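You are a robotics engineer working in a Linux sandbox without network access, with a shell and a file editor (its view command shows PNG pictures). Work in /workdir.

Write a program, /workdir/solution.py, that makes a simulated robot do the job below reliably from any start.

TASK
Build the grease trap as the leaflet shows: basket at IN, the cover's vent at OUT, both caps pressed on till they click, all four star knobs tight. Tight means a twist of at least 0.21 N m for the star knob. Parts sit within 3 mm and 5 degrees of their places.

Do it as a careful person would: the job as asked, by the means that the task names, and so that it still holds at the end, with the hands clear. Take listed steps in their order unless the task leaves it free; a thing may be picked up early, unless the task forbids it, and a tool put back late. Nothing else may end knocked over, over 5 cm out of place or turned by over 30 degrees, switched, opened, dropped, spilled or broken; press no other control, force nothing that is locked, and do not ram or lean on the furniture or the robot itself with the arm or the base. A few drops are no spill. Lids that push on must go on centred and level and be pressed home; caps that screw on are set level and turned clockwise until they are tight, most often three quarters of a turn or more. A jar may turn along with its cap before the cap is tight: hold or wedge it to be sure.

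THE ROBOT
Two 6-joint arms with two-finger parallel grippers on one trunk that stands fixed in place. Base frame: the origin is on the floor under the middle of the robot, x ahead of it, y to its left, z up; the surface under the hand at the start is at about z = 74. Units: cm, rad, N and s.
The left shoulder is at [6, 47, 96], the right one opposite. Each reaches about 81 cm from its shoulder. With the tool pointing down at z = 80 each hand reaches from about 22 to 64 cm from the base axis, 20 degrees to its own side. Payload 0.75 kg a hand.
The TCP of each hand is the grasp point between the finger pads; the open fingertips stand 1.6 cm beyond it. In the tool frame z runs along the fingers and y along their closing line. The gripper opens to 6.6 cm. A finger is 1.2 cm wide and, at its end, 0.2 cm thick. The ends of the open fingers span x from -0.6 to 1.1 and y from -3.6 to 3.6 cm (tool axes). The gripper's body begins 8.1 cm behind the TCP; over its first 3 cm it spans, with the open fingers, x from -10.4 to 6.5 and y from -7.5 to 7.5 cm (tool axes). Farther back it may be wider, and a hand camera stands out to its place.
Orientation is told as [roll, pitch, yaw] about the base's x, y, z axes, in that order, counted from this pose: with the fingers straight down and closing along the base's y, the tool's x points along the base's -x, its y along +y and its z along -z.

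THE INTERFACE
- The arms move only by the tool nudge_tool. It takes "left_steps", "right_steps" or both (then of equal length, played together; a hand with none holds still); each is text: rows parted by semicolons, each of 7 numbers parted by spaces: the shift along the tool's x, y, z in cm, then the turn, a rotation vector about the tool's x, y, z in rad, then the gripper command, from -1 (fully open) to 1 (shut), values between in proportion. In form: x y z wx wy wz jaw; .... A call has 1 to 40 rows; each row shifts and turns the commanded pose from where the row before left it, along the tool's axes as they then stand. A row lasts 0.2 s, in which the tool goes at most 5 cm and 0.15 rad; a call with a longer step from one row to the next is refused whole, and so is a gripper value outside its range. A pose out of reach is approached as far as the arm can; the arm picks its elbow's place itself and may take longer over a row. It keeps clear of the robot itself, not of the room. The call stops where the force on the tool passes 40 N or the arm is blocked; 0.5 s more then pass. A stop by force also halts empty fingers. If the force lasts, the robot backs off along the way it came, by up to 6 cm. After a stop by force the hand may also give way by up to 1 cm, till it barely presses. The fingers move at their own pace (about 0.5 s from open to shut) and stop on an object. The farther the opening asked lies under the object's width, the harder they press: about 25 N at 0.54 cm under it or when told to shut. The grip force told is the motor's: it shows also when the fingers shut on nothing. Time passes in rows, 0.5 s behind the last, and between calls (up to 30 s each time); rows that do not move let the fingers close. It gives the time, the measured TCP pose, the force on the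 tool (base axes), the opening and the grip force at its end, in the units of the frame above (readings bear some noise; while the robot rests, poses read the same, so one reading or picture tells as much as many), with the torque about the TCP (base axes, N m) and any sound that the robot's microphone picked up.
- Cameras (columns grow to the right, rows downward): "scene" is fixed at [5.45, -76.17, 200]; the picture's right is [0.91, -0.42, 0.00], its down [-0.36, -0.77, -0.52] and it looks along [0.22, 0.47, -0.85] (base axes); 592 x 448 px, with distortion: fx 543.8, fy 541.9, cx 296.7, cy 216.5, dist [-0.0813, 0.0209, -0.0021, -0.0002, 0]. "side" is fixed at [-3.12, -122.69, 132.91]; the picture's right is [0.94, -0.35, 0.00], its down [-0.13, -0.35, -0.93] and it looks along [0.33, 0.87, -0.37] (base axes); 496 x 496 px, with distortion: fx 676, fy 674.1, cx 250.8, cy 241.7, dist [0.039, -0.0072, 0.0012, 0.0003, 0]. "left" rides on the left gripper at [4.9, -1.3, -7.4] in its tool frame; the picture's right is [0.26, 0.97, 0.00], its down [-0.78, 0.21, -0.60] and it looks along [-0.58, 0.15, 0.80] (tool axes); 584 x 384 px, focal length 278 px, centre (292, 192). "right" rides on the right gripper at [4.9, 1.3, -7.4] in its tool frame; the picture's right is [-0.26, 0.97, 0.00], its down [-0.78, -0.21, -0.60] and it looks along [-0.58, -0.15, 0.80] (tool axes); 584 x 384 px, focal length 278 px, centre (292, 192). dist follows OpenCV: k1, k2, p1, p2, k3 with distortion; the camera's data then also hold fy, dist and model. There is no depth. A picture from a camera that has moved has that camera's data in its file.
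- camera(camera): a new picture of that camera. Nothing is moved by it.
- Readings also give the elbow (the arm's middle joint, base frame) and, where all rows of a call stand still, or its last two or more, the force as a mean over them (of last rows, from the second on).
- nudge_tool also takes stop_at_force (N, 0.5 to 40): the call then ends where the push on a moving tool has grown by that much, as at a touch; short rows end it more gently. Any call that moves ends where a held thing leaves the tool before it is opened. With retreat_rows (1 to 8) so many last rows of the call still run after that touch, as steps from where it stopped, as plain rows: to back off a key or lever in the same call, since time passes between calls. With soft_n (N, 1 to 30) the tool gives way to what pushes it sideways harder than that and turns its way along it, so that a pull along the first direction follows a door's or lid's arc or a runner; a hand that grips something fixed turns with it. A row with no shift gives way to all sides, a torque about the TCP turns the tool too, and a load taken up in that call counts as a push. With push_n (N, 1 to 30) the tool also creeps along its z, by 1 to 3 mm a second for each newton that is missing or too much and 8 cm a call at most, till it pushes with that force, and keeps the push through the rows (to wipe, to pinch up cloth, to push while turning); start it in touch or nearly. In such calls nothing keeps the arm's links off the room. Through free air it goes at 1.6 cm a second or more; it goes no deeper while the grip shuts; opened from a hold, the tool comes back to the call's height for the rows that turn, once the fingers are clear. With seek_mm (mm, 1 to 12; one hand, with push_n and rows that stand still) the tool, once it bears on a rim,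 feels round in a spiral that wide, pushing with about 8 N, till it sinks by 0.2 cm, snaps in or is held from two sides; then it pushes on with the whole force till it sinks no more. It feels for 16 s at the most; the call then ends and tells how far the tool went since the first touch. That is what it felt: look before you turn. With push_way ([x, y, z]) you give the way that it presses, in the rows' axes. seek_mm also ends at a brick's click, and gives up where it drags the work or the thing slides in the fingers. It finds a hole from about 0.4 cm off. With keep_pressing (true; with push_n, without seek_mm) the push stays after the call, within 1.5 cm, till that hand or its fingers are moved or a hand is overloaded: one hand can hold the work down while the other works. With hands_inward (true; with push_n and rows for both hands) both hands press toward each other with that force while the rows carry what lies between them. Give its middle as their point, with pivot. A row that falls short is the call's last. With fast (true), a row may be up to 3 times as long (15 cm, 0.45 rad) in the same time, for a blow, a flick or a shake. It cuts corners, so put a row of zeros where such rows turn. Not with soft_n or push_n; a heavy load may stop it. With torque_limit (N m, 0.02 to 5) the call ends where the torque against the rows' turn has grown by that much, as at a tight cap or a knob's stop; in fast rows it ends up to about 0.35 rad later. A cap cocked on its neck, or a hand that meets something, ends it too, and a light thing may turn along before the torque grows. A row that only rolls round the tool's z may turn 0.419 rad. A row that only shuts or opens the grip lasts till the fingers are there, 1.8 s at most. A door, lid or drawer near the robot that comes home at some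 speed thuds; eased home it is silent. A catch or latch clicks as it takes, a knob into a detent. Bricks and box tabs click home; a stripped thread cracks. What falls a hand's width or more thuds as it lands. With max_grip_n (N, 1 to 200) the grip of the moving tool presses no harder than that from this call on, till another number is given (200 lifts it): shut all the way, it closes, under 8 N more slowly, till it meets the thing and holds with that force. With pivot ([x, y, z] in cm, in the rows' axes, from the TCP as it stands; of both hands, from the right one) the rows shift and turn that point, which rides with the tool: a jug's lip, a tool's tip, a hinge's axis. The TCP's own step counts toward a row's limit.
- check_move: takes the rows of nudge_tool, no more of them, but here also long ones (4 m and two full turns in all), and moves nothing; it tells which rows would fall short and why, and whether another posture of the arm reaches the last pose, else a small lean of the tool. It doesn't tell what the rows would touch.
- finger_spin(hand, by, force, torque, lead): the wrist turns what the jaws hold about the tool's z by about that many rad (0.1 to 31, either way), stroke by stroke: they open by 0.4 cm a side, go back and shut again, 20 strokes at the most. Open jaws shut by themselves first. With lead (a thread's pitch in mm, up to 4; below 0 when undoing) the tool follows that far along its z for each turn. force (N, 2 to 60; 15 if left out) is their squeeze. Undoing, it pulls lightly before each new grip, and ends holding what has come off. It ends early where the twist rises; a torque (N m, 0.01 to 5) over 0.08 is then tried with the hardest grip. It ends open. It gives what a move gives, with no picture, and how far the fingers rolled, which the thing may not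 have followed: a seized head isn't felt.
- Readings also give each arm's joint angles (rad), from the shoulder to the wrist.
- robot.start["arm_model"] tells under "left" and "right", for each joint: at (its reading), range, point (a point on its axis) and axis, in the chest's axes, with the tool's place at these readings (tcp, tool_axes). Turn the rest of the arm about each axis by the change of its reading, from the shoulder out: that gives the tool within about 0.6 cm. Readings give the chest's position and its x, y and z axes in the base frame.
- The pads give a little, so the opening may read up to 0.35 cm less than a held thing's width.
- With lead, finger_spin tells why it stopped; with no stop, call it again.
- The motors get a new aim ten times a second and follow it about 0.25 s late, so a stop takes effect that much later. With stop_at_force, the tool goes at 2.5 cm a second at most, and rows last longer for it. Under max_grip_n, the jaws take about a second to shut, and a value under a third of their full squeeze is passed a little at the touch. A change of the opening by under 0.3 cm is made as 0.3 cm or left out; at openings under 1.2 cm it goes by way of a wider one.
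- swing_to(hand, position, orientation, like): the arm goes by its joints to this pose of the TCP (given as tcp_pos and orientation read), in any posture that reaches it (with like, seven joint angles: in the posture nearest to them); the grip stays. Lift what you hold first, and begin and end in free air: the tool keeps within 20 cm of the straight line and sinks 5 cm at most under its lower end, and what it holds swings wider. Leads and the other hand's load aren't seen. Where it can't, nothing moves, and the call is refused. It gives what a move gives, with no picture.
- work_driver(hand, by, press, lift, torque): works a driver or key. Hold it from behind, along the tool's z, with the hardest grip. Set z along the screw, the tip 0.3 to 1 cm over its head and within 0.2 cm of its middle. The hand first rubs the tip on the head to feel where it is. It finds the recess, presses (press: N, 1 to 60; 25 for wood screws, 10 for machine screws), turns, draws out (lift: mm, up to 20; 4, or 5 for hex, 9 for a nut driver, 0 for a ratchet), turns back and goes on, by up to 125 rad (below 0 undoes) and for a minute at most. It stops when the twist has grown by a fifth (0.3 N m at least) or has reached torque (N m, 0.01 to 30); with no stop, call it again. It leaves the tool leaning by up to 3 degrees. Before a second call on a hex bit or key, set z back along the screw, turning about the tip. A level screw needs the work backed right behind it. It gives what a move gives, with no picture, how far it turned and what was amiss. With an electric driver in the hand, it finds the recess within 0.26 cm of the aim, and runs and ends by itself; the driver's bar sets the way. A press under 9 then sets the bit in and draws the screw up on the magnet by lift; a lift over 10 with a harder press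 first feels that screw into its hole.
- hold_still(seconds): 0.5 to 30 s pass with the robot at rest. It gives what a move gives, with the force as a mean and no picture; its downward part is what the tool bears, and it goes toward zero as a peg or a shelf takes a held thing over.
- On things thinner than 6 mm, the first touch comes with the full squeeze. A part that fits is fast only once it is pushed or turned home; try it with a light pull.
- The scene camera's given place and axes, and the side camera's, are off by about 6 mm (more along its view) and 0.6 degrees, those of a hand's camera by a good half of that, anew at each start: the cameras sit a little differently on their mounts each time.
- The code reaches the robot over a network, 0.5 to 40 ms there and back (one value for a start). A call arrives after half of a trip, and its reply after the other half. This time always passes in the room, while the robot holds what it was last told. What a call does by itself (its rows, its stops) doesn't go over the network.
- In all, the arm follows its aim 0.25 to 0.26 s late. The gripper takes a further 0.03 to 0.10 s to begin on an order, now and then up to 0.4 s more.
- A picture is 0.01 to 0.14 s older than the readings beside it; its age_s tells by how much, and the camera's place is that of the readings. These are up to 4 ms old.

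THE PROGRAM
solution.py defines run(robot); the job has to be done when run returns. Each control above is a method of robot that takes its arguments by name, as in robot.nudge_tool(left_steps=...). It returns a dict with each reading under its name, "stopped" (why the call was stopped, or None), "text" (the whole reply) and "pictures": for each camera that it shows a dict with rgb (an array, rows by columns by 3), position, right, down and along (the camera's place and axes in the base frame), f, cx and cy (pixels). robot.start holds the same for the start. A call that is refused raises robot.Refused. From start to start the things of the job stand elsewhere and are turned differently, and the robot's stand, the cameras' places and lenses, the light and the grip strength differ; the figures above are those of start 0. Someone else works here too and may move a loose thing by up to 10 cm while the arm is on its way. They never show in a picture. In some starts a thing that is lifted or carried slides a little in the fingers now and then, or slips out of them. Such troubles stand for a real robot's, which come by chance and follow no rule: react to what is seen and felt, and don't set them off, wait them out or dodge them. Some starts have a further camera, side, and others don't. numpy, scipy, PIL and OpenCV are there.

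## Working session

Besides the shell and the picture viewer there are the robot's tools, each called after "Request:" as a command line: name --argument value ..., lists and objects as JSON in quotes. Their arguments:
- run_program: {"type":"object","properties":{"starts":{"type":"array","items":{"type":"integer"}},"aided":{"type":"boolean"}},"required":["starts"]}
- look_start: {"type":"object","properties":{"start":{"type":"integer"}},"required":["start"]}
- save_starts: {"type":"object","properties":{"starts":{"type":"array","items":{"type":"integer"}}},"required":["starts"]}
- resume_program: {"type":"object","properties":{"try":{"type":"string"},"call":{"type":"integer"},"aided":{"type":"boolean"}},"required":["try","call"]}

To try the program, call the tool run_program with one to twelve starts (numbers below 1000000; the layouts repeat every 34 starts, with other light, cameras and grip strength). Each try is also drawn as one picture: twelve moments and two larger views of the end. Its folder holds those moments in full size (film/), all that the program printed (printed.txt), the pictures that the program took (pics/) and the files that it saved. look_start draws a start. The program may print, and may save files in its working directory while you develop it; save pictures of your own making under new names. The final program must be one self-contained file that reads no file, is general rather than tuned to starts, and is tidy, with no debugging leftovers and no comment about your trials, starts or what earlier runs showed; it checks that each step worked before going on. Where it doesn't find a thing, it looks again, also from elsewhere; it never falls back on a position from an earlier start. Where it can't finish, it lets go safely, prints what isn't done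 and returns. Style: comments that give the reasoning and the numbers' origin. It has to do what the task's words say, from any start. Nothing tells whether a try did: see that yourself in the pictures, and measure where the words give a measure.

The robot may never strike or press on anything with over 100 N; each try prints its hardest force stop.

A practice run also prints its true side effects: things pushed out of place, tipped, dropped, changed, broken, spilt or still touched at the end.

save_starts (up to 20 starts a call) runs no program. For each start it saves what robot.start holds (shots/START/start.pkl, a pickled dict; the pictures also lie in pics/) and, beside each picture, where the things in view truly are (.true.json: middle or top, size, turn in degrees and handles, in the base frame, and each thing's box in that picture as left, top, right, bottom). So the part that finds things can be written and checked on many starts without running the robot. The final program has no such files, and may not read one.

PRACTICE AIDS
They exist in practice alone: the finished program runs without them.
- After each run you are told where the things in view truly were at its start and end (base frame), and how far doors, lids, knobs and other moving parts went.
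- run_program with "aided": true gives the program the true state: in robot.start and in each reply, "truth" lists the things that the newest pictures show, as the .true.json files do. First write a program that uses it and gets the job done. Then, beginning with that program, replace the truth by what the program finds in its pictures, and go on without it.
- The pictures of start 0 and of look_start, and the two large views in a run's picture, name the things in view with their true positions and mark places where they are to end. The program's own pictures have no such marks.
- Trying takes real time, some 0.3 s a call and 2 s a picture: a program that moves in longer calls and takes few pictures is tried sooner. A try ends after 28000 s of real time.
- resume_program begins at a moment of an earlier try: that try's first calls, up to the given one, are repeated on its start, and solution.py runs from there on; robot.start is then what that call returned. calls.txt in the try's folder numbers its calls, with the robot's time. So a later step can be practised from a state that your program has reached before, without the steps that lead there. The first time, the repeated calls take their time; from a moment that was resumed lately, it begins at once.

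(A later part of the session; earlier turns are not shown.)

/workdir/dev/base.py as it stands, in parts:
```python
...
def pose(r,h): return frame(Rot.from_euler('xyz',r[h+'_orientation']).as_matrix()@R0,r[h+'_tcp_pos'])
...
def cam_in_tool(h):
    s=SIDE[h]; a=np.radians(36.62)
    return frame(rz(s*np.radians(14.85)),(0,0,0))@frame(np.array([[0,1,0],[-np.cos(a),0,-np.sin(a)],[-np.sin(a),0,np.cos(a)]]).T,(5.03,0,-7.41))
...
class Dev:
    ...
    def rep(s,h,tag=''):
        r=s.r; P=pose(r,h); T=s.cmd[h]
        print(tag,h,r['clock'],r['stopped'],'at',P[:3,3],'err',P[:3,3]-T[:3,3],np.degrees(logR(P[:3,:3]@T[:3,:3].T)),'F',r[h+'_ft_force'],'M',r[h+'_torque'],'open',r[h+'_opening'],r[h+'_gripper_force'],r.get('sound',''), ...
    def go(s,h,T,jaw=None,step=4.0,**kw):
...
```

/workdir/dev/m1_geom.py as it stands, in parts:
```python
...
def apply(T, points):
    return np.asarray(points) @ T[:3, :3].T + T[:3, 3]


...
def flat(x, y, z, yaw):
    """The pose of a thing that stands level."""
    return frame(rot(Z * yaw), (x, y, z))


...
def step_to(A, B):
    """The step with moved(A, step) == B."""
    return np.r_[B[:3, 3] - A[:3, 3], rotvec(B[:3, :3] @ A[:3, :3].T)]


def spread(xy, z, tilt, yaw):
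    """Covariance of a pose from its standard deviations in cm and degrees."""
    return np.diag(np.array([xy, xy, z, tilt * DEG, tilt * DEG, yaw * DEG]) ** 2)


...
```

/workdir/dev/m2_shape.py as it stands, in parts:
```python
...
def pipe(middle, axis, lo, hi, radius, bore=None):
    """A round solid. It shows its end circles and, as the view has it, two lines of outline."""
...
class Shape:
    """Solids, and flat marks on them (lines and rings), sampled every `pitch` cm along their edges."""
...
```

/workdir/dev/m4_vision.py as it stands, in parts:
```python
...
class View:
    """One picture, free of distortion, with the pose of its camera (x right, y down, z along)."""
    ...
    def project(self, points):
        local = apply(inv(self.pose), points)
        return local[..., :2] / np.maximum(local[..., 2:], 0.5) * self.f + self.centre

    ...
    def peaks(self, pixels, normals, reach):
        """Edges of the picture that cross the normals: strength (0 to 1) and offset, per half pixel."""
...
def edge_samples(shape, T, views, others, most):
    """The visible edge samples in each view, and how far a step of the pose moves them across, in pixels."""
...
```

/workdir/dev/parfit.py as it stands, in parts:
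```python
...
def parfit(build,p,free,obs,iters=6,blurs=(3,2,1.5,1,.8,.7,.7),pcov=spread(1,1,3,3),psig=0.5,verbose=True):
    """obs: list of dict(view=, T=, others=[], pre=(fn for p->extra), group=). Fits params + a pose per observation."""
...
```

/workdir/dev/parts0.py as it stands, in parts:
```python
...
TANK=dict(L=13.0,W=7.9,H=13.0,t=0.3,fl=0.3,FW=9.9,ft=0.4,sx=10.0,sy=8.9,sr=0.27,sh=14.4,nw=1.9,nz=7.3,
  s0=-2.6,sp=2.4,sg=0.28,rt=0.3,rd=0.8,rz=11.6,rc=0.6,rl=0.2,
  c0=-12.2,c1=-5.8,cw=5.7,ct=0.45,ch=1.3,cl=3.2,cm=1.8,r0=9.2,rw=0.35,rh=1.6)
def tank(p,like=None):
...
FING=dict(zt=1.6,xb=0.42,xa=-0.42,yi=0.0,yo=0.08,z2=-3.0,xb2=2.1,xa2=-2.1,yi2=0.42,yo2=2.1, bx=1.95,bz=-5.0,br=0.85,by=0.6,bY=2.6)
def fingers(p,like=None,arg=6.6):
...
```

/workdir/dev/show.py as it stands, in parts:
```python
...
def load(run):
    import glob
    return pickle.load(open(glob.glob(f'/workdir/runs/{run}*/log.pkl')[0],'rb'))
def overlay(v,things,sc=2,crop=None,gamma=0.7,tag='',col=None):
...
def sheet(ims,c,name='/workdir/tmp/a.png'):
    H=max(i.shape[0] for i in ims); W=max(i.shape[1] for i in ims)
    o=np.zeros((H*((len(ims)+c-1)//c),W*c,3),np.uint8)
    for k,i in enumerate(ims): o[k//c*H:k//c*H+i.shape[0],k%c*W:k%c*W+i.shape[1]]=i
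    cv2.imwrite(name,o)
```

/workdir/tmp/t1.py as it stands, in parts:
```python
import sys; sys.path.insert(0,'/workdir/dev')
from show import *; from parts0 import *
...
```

View /workdir/tmp/a.png

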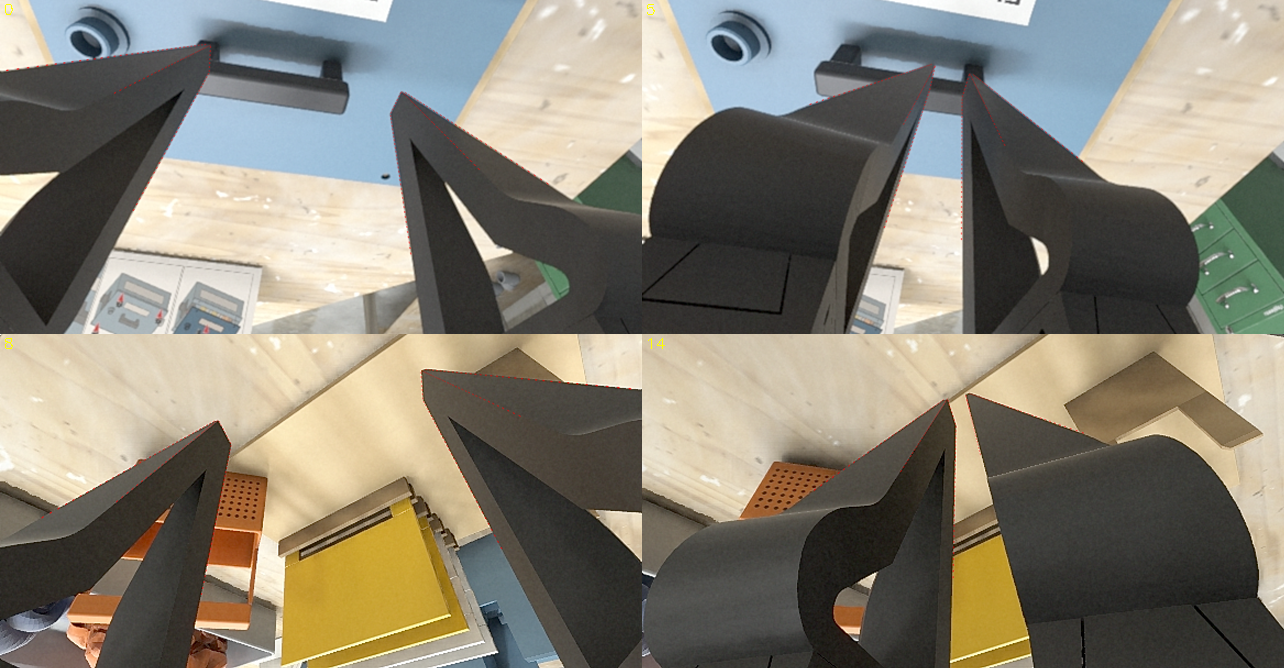

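```bash
cd /workdir; cat >> dev/parts0.py <<'E'
FING.update(xa=-0.034,xb=0.980,zt=1.591,yo=0.112,xb2=1.850,xa2=-1.695,yi2=0.457,yo2=2.238,yi=0,bx=1.75,bz=-4.6,br=0.85,by=0.62,bY=2.6)
def bulge(p,like=None,arg=6.6):
    f=fingers(p,arg=arg); p=NS(**p); o=arg/2
    S=[pipe((p.bz,p.bx),1,s*(o+p.by),s*(o+p.bY),p.br) for s in(-1,1)]
    for k in (0,2): f.solids[k].lines=[]; S.append(f.solids[k])
    return Shape(S,0.15,like=like)
E
cat > /workdir/tmp/t2.py <<'E'
import sys; sys.path.insert(0,'/workdir/dev')
from parfit import *; from parts0 import *; import base
L=load('008')
obs=[]; C=spread(.3,.3,.35,.35)
for h,ii in(('left',(2,3,4,5,6)),('right',(11,12,13,14,15))):
    vs=[View(L[i],base.cam_in_tool(h)) for i in ii]; f=fit(fingers(FING,arg=3.7),np.eye(4),C,vs[:1]); print(step_to(np.eye(4),f.pose))
    for i,v in zip(ii,vs): obs.append(dict(view=v,T=f.pose,T0=f.pose,arg=L[i]['r'][h+'_opening'],g=h,cov=spread(.01,.01,.01,.01)))
rng=np.random.default_rng(1); best=(0,FING)
for it in range(200):
    q=dict(best[1]); sc=.3 if it<100 else .06
    for k in('bx','bz','br','by','bY'): q[k]+=rng.normal()*sc*(rng.random()<.6)
    s=0
    for o in obs[6::2]:
        sm=edge_samples(bulge(q,arg=o['arg']),o['T'],[o['view']],(),300)
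        if sm:
            st,of=sm[0][0].peaks(sm[0][1],sm[0][2],30); s+=(st**4*np.exp(-np.abs(of)/8)).max(1).mean()
    if s>best[0]: best=(s,q)
p=parfit(bulge,best[1],['bx','bz','br','by','bY'],obs,blurs=(6,4,3,2,1.5,1,1))
sheet([overlay(obs[i]['view'],[(bulge(p,arg=obs[i]['arg']),obs[i]['T'])],1.1,crop=(0,80,584,384),tag=i,col=(0,255,0)) for i in(3,8)],2)
E
python3 tmp/t2.py
```

```text
[-0.74 -0.44  0.34 -0.    0.    0.  ]
[-0.13  0.01 -0.11  0.   -0.    0.  ]
share 0.230 [0.27 0.22 0.22 0.22 0.24 0.26 0.23 0.2  0.24 0.2 ]
bx=1.691(17), bz=-4.210(15), br=0.534(2), by=0.491(7), bY=3.190(17)
```

View /workdir/tmp/a.png

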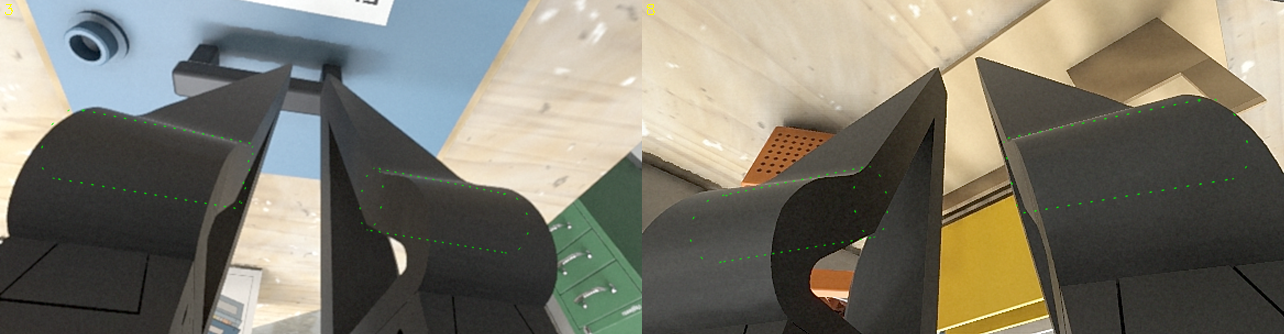

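```bash
cd /workdir; cat >> dev/parts0.py <<'E'
def finger_hulls(opening):
    out=[]
    for s in(-1,1):
        def pts(rows): return np.array([(x,s*(opening/2+y),z) for z,x0,x1,y0,y1 in rows for x in(x0,x1) for y in(y0,y1)])
        out.append(pts([(1.59,-.03,.98,0,.11),(-3.4,-1.85,1.93,.5,2.42)]))
        out.append(pts([(-3.4,-1.85,1.93,.5,2.42),(-4.1,-2.1,2.2,.55,2.85),(-4.8,-2.4,2.6,.62,2.95),(-5.5,-2.6,2.65,.7,2.95),(-6.6,-2.6,1.9,.8,2.95)]))
    return out
def mask(v,tool,opening,grow=3):
    m=np.zeros(v.free.shape,np.uint8)
    for h in finger_hulls(opening):
        cv2.fillConvexPoly(m,cv2.convexHull(np.rint(v.project(apply(tool,h))).astype(np.int32)),1)
    v.free=cv2.dilate(m,np.ones((2*grow+1,)*2,np.uint8))==0
def mounts(L,idx):
    import base
    from m4_vision import View,fit,refine
    out={}
    for h in('left','right'):
        d=[L[i] for i in idx if L[i]['cam']==h][0]
        M=base.cam_in_tool(h); f=fit(fingers(FING,arg=d['r'][h+'_opening']),np.eye(4),spread(.3,.3,.35,.35),[View(d,M)]); out[h]=inv(f.pose)@M
    return out
def hview(d,MT):
    import base
    from m4_vision import View
    v=View(d); h=d['cam']
    if h in MT:
        tool=v.pose@inv(base.cam_in_tool(h)); v.pose=tool@MT[h]; v.tool=tool; mask(v,tool,d['r'][h+'_opening'])
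    return v
E
cat > /workdir/tmp/t3.py <<'E'
import sys,time; sys.path.insert(0,'/workdir/dev')
from parfit import *; from parts0 import *; import base
L=load('008'); L6=load('006'); MT=mounts(L,[8,9])
for h in MT: print(step_to(base.cam_in_tool(h),MT[h]))
T=flat(44.8,5.1,74,-86*DEG)
D=[d for d in L+L6 if d['tag']=='tank']
p=dict(TANK,s0=-3.6,sp=2.6,sx=10.5,sy=9.0,FW=9.9,H=12.6,rz=11.6,nz=7.0,ch=1.5)
sh=tank(p); obs=[]
for d in D:
    v=hview(d,MT); t=time.time(); f=fit(sh,T,spread(1.2,1.2,2.5,2.5),[v],starts=100,keep=5)
    s=step_to(T,f.pose); print(d['cam'][0],'%.2f %.2f'%(time.time()-t,f.share),s[:3],s[3:]/DEG)
    obs.append(dict(view=v,T=f.pose))
pickle.dump([o['T'] for o in obs],open('/workdir/tmp/tankT.pkl','wb'))
sheet([overlay(o['view'],[(sh,o['T'])],1,tag=i) for i,o in enumerate(obs) if i in(0,1,4,5,12,15)]+[overlay(hview(L[i],MT),[],1) for i in(3,14,6)],3)
E
python3 tmp/t3.py
```

```text
[ 0.74  0.44 -0.33  0.   -0.   -0.  ]
[0.1  0.   0.14 0.   0.   0.  ]
r 0.12 0.43 [-0.52  0.2  -0.22] [-2.1 -1.   1.5]
r 0.11 0.46 [-0.81 -2.15 -1.48] [-5.52  0.15  0.33]
r 0.11 0.28 [1.16 1.34 0.35] [0.63 0.59 0.85]
r 0.13 0.42 [ 1.26 -0.93 -0.19] [-2.62 -3.27 -0.48]
r 0.11 0.33 [1.   1.39 1.64] [ 0.43 -2.12  0.57]
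r 0.08 0.33 [ 0.08  0.15 -0.44] [ 0.06 -1.22  1.06]
r 0.12 0.45 [ 0.9  -1.51 -0.64] [-4.46 -1.81 -1.06]
r 0.05 0.37 [ 0.98 -0.49  0.21] [-1.71 -0.4   0.18]
r 0.10 0.44 [ 1.54 -0.15  0.03] [-1.69 -2.89 -0.05]
r 0.12 0.47 [ 1.12 -0.74  0.27] [-2.66 -2.84 -0.37]
r 0.05 0.47 [ 0.01 -0.58 -0.86] [-3.82 -1.17  0.48]
l 0.12 0.43 [-0.52  1.58  0.05] [0.68 2.1  4.67]
l 0.11 0.40 [-0.9   1.88  0.18] [0.73 1.84 4.3 ]
l 0.11 0.40 [-0.21  0.97  0.48] [0.75 1.85 4.51]
l 0.12 0.40 [ 0.12  1.11 -0.53] [-0.33  0.48  4.68]
l 0.10 0.28 [ 0.64 -0.21  0.56] [-3.1   1.17  4.9 ]
l 0.07 0.27 [-0.51  0.2   0.81] [0.45 1.98 3.49]
l 0.11 0.26 [-0.06 -0.51  1.12] [-1.37  0.68  2.57]
l 0.09 0.29 [ 0.03  1.15 -0.04] [ 0.24 -1.22  4.82]
l 0.11 0.46 [-0.03  0.65  0.35] [0.58 3.41 4.54]
l 0.05 0.28 [0.38 0.6  0.19] [1.45 0.57 3.43]
l 0.07 0.42 [0.7  0.61 0.09] [-0.24  1.8   4.8 ]
l 0.11 0.40 [ 0.49  1.45 -0.02] [-0.54  1.36  5.13]
l 0.13 0.34 [ 0.73  0.85 -0.62] [-1.27  0.46  4.41]
l 0.11 0.39 [0.42 0.85 0.4 ] [0.9  0.74 5.03]
l 0.09 0.28 [-0.81  0.68  0.08] [0.08 1.44 1.35]
r 0.12 0.49 [-0.84 -1.13 -0.18] [-3.72  0.55  0.79]
r 0.10 0.27 [0.58 0.57 1.91] [-0.68  0.62  0.47]
r 0.12 0.42 [ 1.93 -0.97  0.49] [-2.2  -3.48 -1.51]
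l 0.10 0.28 [-1.45  0.11  1.07] [-1.04  2.71  3.34]
l 0.11 0.43 [-0.56  1.29  0.59] [-0.35  2.74  4.6 ]
l 0.12 0.38 [-0.3   1.16 -0.22] [0.04 1.62 4.71]
```

View /workdir/tmp/a.png

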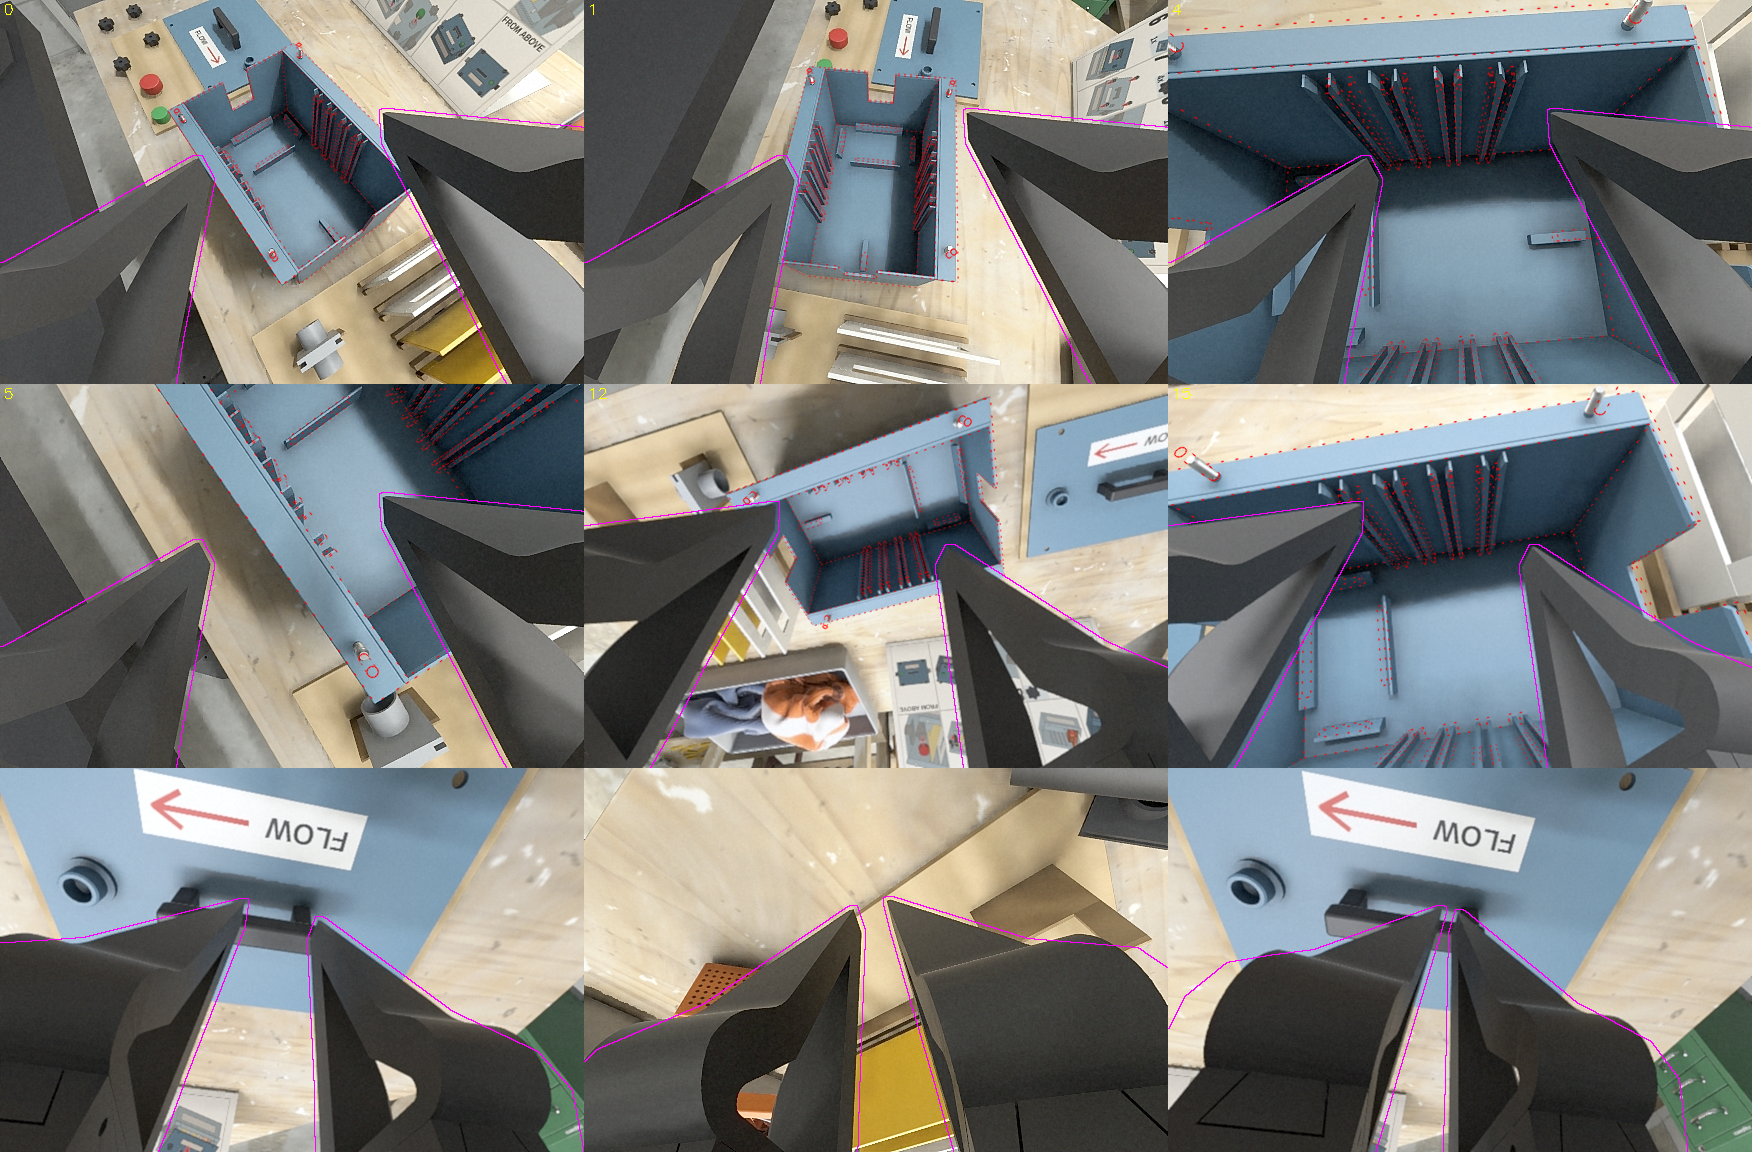

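```bash
cd /workdir; ls -la . dev tmp runs; wc -l dev/*.py
```

```text
.:
total 40
drwxr-xr-x  8 agent agent 4096 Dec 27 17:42 .
drwxr-xr-x 22 root  root  4096 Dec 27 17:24 ..
drwxr-xr-x  3 agent agent 4096 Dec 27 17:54 dev
drwxr-xr-x  2 agent agent 4096 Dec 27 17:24 pics
drwxr-xr-x  8 agent agent 4096 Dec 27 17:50 runs
drwxr-xr-x 38 agent agent 4096 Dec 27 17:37 shots
-rw-r--r--  1 agent agent 2022 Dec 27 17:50 solution.py
drwxr-xr-x  3 agent agent 4096 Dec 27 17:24 start0
drwxr-xr-x  2 agent agent 4096 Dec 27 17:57 tmp

dev:
total 56
drwxr-xr-x 3 agent agent  4096 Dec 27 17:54 .
drwxr-xr-x 8 agent agent  4096 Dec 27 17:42 ..
drwxr-xr-x 2 agent agent  4096 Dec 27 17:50 __pycache__
-rw-r--r-- 1 agent agent  4822 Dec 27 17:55 base.py
-rw-r--r-- 1 agent agent  2103 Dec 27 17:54 m1_geom.py
-rw-r--r-- 1 agent agent  5716 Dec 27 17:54 m2_shape.py
-rw-r--r-- 1 agent agent 10576 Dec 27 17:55 m4_vision.py
-rw-r--r-- 1 agent agent  2468 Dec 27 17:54 parfit.py
-rw-r--r-- 1 agent agent  3576 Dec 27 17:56 parts0.py
-rw-r--r-- 1 agent agent  1366 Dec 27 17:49 show.py

runs:
total 32
drwxr-xr-x 8 agent agent 4096 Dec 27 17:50 .
drwxr-xr-x 8 agent agent 4096 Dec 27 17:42 ..
drwxr-xr-x 3 agent agent 4096 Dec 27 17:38 003_start12
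drwxr-xr-x 4 agent agent 4096 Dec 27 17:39 004_start0
drwxr-xr-x 4 agent agent 4096 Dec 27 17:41 005_start16
drwxr-xr-x 4 agent agent 4096 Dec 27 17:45 006_start16
drwxr-xr-x 4 agent agent 4096 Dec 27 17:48 007_start16
drwxr-xr-x 4 agent agent 4096 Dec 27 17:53 008_start16

tmp:
total 20420
drwxr-xr-x 2 agent agent    4096 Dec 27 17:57 .
drwxr-xr-x 8 agent agent    4096 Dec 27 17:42 ..
-rw-r--r-- 1 agent agent   87650 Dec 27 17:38 T.pkl
-rw-r--r-- 1 agent agent 3159035 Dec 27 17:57 a.png
-rw-r--r-- 1 agent agent 1414100 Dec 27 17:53 b.png
-rw-r--r-- 1 agent agent     902 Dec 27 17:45 lg.py
-rw-r--r-- 1 agent agent 3932585 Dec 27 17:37 m0.png
-rw-r--r-- 1 agent agent 4117008 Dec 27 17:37 m1.png
-rw-r--r-- 1 agent agent 4139638 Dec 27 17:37 m2.png
-rw-r--r-- 1 agent agent 3989652 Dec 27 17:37 m3.png
-rw-r--r-- 1 agent agent     719 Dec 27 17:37 mont.py
-rw-r--r-- 1 agent agent     565 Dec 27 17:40 mt.py
-rw-r--r-- 1 agent agent     252 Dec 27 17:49 t1.py
-rw-r--r-- 1 agent agent    1135 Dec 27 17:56 t2.py
-rw-r--r-- 1 agent agent     836 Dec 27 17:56 t3.py
-rw-r--r-- 1 agent agent     719 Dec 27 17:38 tab.py
-rw-r--r-- 1 agent agent     588 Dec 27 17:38 tab2.py
-rw-r--r-- 1 agent agent    5242 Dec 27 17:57 tankT.pkl
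   96 dev/base.py
   89 dev/m1_geom.py
  106 dev/m2_shape.py
  189 dev/m4_vision.py
   42 dev/parfit.py
   66 dev/parts0.py
   24 dev/show.py
  612 total
```

```bash
cd /workdir; cat dev/base.py dev/m1_geom.py dev/m2_shape.py
```

```text
import numpy as np, os, sys, time, pickle, cv2
from scipy.spatial.transform import Rotation as Rot
np.set_printoptions(precision=2,suppress=True,linewidth=160)
R0=np.diag([-1.,1,-1])
SIDE={'left':-1,'right':1}
def rv(v): return Rot.from_rotvec(v).as_matrix()
def rx(a): return rv([a,0,0])
def ry(a): return rv([0,a,0])
def rz(a): return rv([0,0,a])
def logR(R): return Rot.from_matrix(R).as_rotvec()
def frame(R=np.eye(3),p=(0,0,0)):
    T=np.eye(4); T[:3,:3]=R; T[:3,3]=p; return T
def inv(T): return frame(T[:3,:3].T,-T[:3,:3].T@T[:3,3])
def unit(v): v=np.asarray(v,float); return v/np.linalg.norm(v)
def pose(r,h): return frame(Rot.from_euler('xyz',r[h+'_orientation']).as_matrix()@R0,r[h+'_tcp_pos'])
def mk(p,rpy): return frame(Rot.from_euler('xyz',rpy).as_matrix()@R0,p)
L1,L2,L3,OFF=30.58,30.0,20.0,0.1958
def fk(h,q):
    s=SIDE[h]; A=rz(s*q[0]); e=np.array([6,-47*s,96.])+A@ry(q[1]+OFF)@[0,0,L1]
    F=A@ry(q[1]+q[3]); w=e+F@[0,0,L2]; R=F@rz(s*q[4])@ry(q[5])@rz(s*q[6])
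    return frame(R,w+R[:,2]*L3)
def ik(h,T):
    s=SIDE[h]; w=T[:3,3]-T[:3,2]*L3-[6,-47*s,96.]
    d=np.linalg.norm(w)
    if d>L1+L2-0.3: return None
    az=np.arctan2(w[1],w[0]); el=np.arctan2(np.hypot(w[0],w[1]),w[2])
    a=np.arccos((L1**2+d*d-L2**2)/(2*L1*d)); b=np.arccos((L2**2+d*d-L1**2)/(2*L2*d))
    q1=el-a-OFF; q3=el+b-q1
    M=(rz(az)@ry(el+b)).T@T[:3,:3]
    q5=np.arccos(np.clip(M[2,2],-1,1)); q4=np.arctan2(M[1,2],M[0,2]); q6=np.arctan2(M[2,1],-M[2,0])
    return np.array([s*az,q1,0,q3,s*q4,q5,s*q6])
def cam_in_tool(h):
    s=SIDE[h]; a=np.radians(36.62)
    return frame(rz(s*np.radians(14.85)),(0,0,0))@frame(np.array([[0,1,0],[-np.cos(a),0,-np.sin(a)],[-np.sin(a),0,np.cos(a)]]).T,(5.03,0,-7.41))
def look(h,eye,at,down):
    """tool pose that puts the camera at eye, looking at 'at', picture's down roughly along 'down'"""
    z=unit(np.array(at,float)-eye); x=unit(np.cross(down,z)); y=np.cross(z,x)
    return frame(np.c_[x,y,z],eye)@inv(cam_in_tool(h))
def path_rows(A,Ts,jaw,step=4.0,turn=0.14):
    out=[]
    for B in Ts:
        w=logR(A[:3,:3].T@B[:3,:3])
        n=max(1,int(np.ceil(max(np.linalg.norm(B[:3,3]-A[:3,3])/step,np.linalg.norm(w)/turn))))
        R=A[:3,:3]
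        for i in range(n):
            d=R.T@(B[:3,3]-A[:3,3])/n
            out.append(' '.join('%.4f'%v for v in [*d,*(w/n),jaw])); R=R@rv(w/n)
        A=B
    return out
class Dev:
    def __init__(s,robot):
        s.robot=robot; s.r=robot.start; s.cmd={h:pose(s.r,h) for h in SIDE}; s.jaw={h:-1 for h in SIDE}; s.log=[]
    def rep(s,h,tag=''):
        r=s.r; P=pose(r,h); T=s.cmd[h]
        print(tag,h,r['clock'],r['stopped'],'at',P[:3,3],'err',P[:3,3]-T[:3,3],np.degrees(logR(P[:3,:3]@T[:3,:3].T)),'F',r[h+'_ft_force'],'M',r[h+'_torque'],'open',r[h+'_opening'],r[h+'_gripper_force'],r.get('sound',''),flush=True)
    def go(s,h,T,jaw=None,step=4.0,**kw):
        if jaw is not None: s.jaw[h]=jaw
        rows=path_rows(s.cmd[h],[T],s.jaw[h],step)
        for i in range(0,len(rows),40):
            s.r=s.robot.nudge_tool(**{h+'_steps':';'.join(rows[i:i+40])},**kw)
        s.cmd[h]=T; s.rep(h,'go')
        if s.r['stopped']: s.cmd[h]=pose(s.r,h)
        return s.r
    def jgo(s,h,T):
        """joint-space move"""
        q0=ik(h,s.cmd[h]); q1=ik(h,T)
        if q1 is None: print('no ik',T[:3,3]); return None
        n=int(np.abs(q1-q0).max()/0.1)+1
        rows=path_rows(s.cmd[h],[fk(h,q0+(q1-q0)*k/n) for k in range(1,n+1)],s.jaw[h])
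        for i in range(0,len(rows),40):
            s.r=s.robot.nudge_tool(**{h+'_steps':';'.join(rows[i:i+40])})
        s.cmd[h]=T; s.rep(h,'jgo')
        if s.r['stopped']: s.cmd[h]=pose(s.r,h)
        return s.r
    def pic(s,c,tag=''):
        p=s.robot.camera(camera=c)
        d=dict(p['pictures'][c]); d.update(cam=c,tag=tag,truth=p.get('truth'),r={k:v for k,v in s.r.items() if k not in('pictures','text')})
        s.log.append(d); return d
    def save(s): pickle.dump(s.log,open('log.pkl','wb'))
def view(d,h,at,dist,az,el,tag,up=0.38,safe=101,signs=(1,-1),roll=0):
    """camera at azimuth az (deg, direction from thing to camera), elevation el"""
    az,el=np.radians([az,el]); at=np.array(at,float)
    v=np.array([np.cos(az)*np.cos(el),np.sin(az)*np.cos(el),np.sin(el)]); eye=at+v*dist
    dn=np.array([-np.cos(az)*np.sin(el),-np.sin(az)*np.sin(el),np.cos(el)])
    dn=rv(v*np.radians(roll))@dn
    for sg in signs:
        T=look(h,eye,at+sg*dn*dist*up,sg*dn)
        q=ik(h,T)
        if q is None or abs(q[6])>2.95 or abs(q[4])>2.9 or q[5]>2.1 or T[2,2]>-0.3 : continue
        T2=T.copy(); T2[2,3]=max(T[2,3],safe)
        if ik(h,T2) is None: continue
        break
    else: print('skip',tag); return
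    hi=d.cmd[h].copy(); hi[2,3]=max(hi[2,3],safe)
    if ik(h,hi) is not None and hi[2,3]>d.cmd[h][2,3]: d.go(h,hi)
    d.jgo(h,T2); d.go(h,T); d.go(h,T); d.pic(h,tag)
from types import SimpleNamespace

import cv2
import numpy as np
from scipy.spatial import ConvexHull
from scipy.spatial.transform import Rotation

# ======================================================================================
# Rigid motions. A pose is a 4 x 4 matrix; lengths are in cm.
# ======================================================================================
X, Y, Z = np.eye(3)
DEG = np.pi / 180


def rot(vector):
    return cv2.Rodrigues(np.asarray(vector, float))[0]


def rotvec(R):
    return Rotation.from_matrix(R[:3, :3]).as_rotvec()


def frame(R=np.eye(3), p=(0, 0, 0)):
    T = np.eye(4)
    T[:3, :3], T[:3, 3] = R, p
    return T


def shift(*p):
    return frame(p=np.ravel(p))


def turn(vector, about=(0, 0, 0)):
    R = rot(vector)
    return frame(R, about - R @ about)


def inv(T):
    return frame(T[:3, :3].T, -T[:3, :3].T @ T[:3, 3])


def apply(T, points):
    return np.asarray(points) @ T[:3, :3].T + T[:3, 3]


def unit(v):
    return v / (np.linalg.norm(v, axis=-1, keepdims=True) + 1e-12)


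def norm(v):
    return float(np.linalg.norm(v))


def wrap(angle, period=2 * np.pi):
    return (angle + period / 2) % period - period / 2


def flat(x, y, z, yaw):
    """The pose of a thing that stands level."""
    return frame(rot(Z * yaw), (x, y, z))


def yaw_of(T):
    return np.arctan2(T[1, 0], T[0, 0])


def tilt_of(T):
    return np.arccos(np.clip(T[2, 2], -1, 1))


def moved(T, step):
    """T shifted by step[:3] and turned by step[3:] about its own origin, in the outer axes."""
    return frame(rot(step[3:]) @ T[:3, :3], T[:3, 3] + step[:3])


def step_to(A, B):
    """The step with moved(A, step) == B."""
    return np.r_[B[:3, 3] - A[:3, 3], rotvec(B[:3, :3] @ A[:3, :3].T)]


def spread(xy, z, tilt, yaw):
    """Covariance of a pose from its standard deviations in cm and degrees."""
    return np.diag(np.array([xy, xy, z, tilt * DEG, tilt * DEG, yaw * DEG]) ** 2)


def in_axes(cov, R):
    """A pose covariance told along the columns of R, in the outer axes."""
    B = np.kron(np.eye(2), R[:3, :3])
    return B @ cov @ B.T
from m1_geom import *
# ======================================================================================
# Shapes: unions of convex solids, with the edges that a camera can see on them.
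# ======================================================================================


class Solid:
    """The convex body between two outlines whose corners answer each other."""

    def __init__(self, a, b, drawn=True):
        a, b = self.ends = np.array(a, float), np.array(b, float)
        self.corners = np.vstack([a, b])
        planes = ConvexHull(self.corners).equations
        self.planes = planes[np.unique(planes.round(5) + 0.0, axis=0, return_index=True)[1]]
        self.lines = [*zip(a, b), *zip(a, np.roll(a, -1, 0)), *zip(b, np.roll(b, -1, 0))] if drawn else []
        self.rings, self.barrel = [], None


def prism(outline, axis, lo, hi, drawn=True):
    """An outline drawn out along x, y or z (0, 1, 2) and told in the other axes: (y, z), (z, x) or (x, y)."""
    order = np.argsort([(axis + 1) % 3, (axis + 2) % 3, axis])
    return Solid(*(np.c_[outline, np.full(len(outline), h)][:, order] for h in (lo, hi)), drawn)


def box(x0, x1, y0, y1, z0, z1, drawn=True):
    return prism([(x0, y0), (x1, y0), (x1, y1), (x0, y1)], 2, z0, z1, drawn)


def pipe(middle, axis, lo, hi, radius, bore=None):
    """A round solid. It shows its end circles and, as the view has it, two lines of outline."""
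    angles = np.arange(12) * np.pi / 6
    solid = prism(middle + radius * np.c_[np.cos(angles), np.sin(angles)], axis, lo, hi, drawn=False)
    ends = [end.mean(0) for end in solid.ends]
    solid.rings = [(end, axis, r) for end in ends for r in (radius, bore) if r]
    solid.barrel = (*ends, radius)
    return solid


class Shape:
    """Solids, and flat marks on them (lines and rings), sampled every `pitch` cm along their edges."""

    def __init__(self, solids, pitch, lines=(), rings=(), like=None):
        self.solids, self.pitch = solids, pitch
        self.planes = np.vstack([s.planes for s in solids]).astype(np.float32)
        self.first = np.cumsum([0] + [len(s.planes) for s in solids[:-1]])
        self.corners = np.vstack([s.corners for s in solids])
        self.middle = (self.corners.min(0) + self.corners.max(0)) / 2
        self.radius = np.linalg.norm(self.corners - self.middle, axis=1).max()
        self.barrels = [s.barrel for s in solids if s.barrel]
        edges = [line for s in solids for line in s.lines]
        lines = edges + list(lines)
        self.counts = like.counts if like else [max(1, round(norm(np.subtract(b, a)) / pitch)) for a, b in lines]
        points, tangents = [], []
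        for (a, b), n in zip(lines, self.counts):
            along = np.subtract(b, a)
            points.append(a + np.outer((np.arange(n) + 0.5) / n, along))
            tangents.append(np.tile(unit(along), (n, 1)))
        for middle, axis, radius in [ring for s in solids for ring in s.rings] + list(rings):
            u, v = np.eye(3)[[(axis + 1) % 3, (axis + 2) % 3]]
            angles = np.linspace(0, 2 * np.pi, 32 if radius > 0.6 else 10, endpoint=False)[:, None]
            points.append(middle + radius * (np.cos(angles) * u + np.sin(angles) * v))
            tangents.append(np.cos(angles) * v - np.sin(angles) * u)
        points, tangents = np.vstack(points), np.vstack(tangents)
        self.creases = like.creases if like else self.find_creases(points, tangents, sum(self.counts[:len(edges)]))
        self.points, self.tangents = points[self.creases], tangents[self.creases]

    def find_creases(self, points, tangents, count):
        """Where solids join flush or overlap, their edges are none of the whole shape."""
        u = unit(np.cross(tangents, [0.31, 0.57, 0.76]))
        v = np.cross(tangents, u)
        inside = sum((self.depth(points + 0.02 * (np.cos(a) * u + np.sin(a) * v)) > 0).astype(int)
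                     for a in np.arange(24) * np.pi / 12 + 0.05)
        keep = (inside != 12) & (inside < 23)
        keep[count:] = inside[count:] < 23
        return keep

    def heights(self, points):
        return points.astype(np.float32) @ self.planes[:, :3].T + self.planes[:, 3]

    def depth(self, points):
        """How deep points lie in the shape; outside, minus (at most) their distance from it."""
        return -np.maximum.reduceat(self.heights(points), self.first, axis=1).min(1)

    def entry(self, eye, points, grow=0.0):
        """For the rays from eye (0) through points (1): where each first meets the shape, else inf."""
        start = self.heights(eye[None]) - np.float32(grow)
        slope = (points - eye).astype(np.float32) @ self.planes[:, :3].T
        slope[slope == 0] = 1e-9
        at = -start / slope
        enter = np.maximum.reduceat(np.where(slope < 0, at, 0), self.first, axis=1)
        leave = np.minimum.reduceat(np.where(slope > 0, at, np.inf), self.first, axis=1)
        return np.where(enter < leave, enter, np.inf).min(1)

    def edges(self, eye):
        """All edge samples and their tangents for a camera at eye, hidden ones included."""
        points, tangents = [self.points], [self.tangents]
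        for a, b, radius in self.barrels:
            along = unit(b - a)
            out = eye - a - along * ((eye - a) @ along)
            cos = min(radius / (norm(out) + 1e-9), 1.0)
            n = max(2, round(norm(b - a) / self.pitch + 0.01))
            for sign in (-1, 1):
                side = radius * (cos * unit(out) + sign * np.sqrt(1 - cos * cos) * np.cross(along, unit(out)))
                points.append(a + side + np.outer((np.arange(n) + 0.5) / n, b - a))
                tangents.append(np.tile(along, (n, 1)))
        return np.vstack(points), np.vstack(tangents)
```

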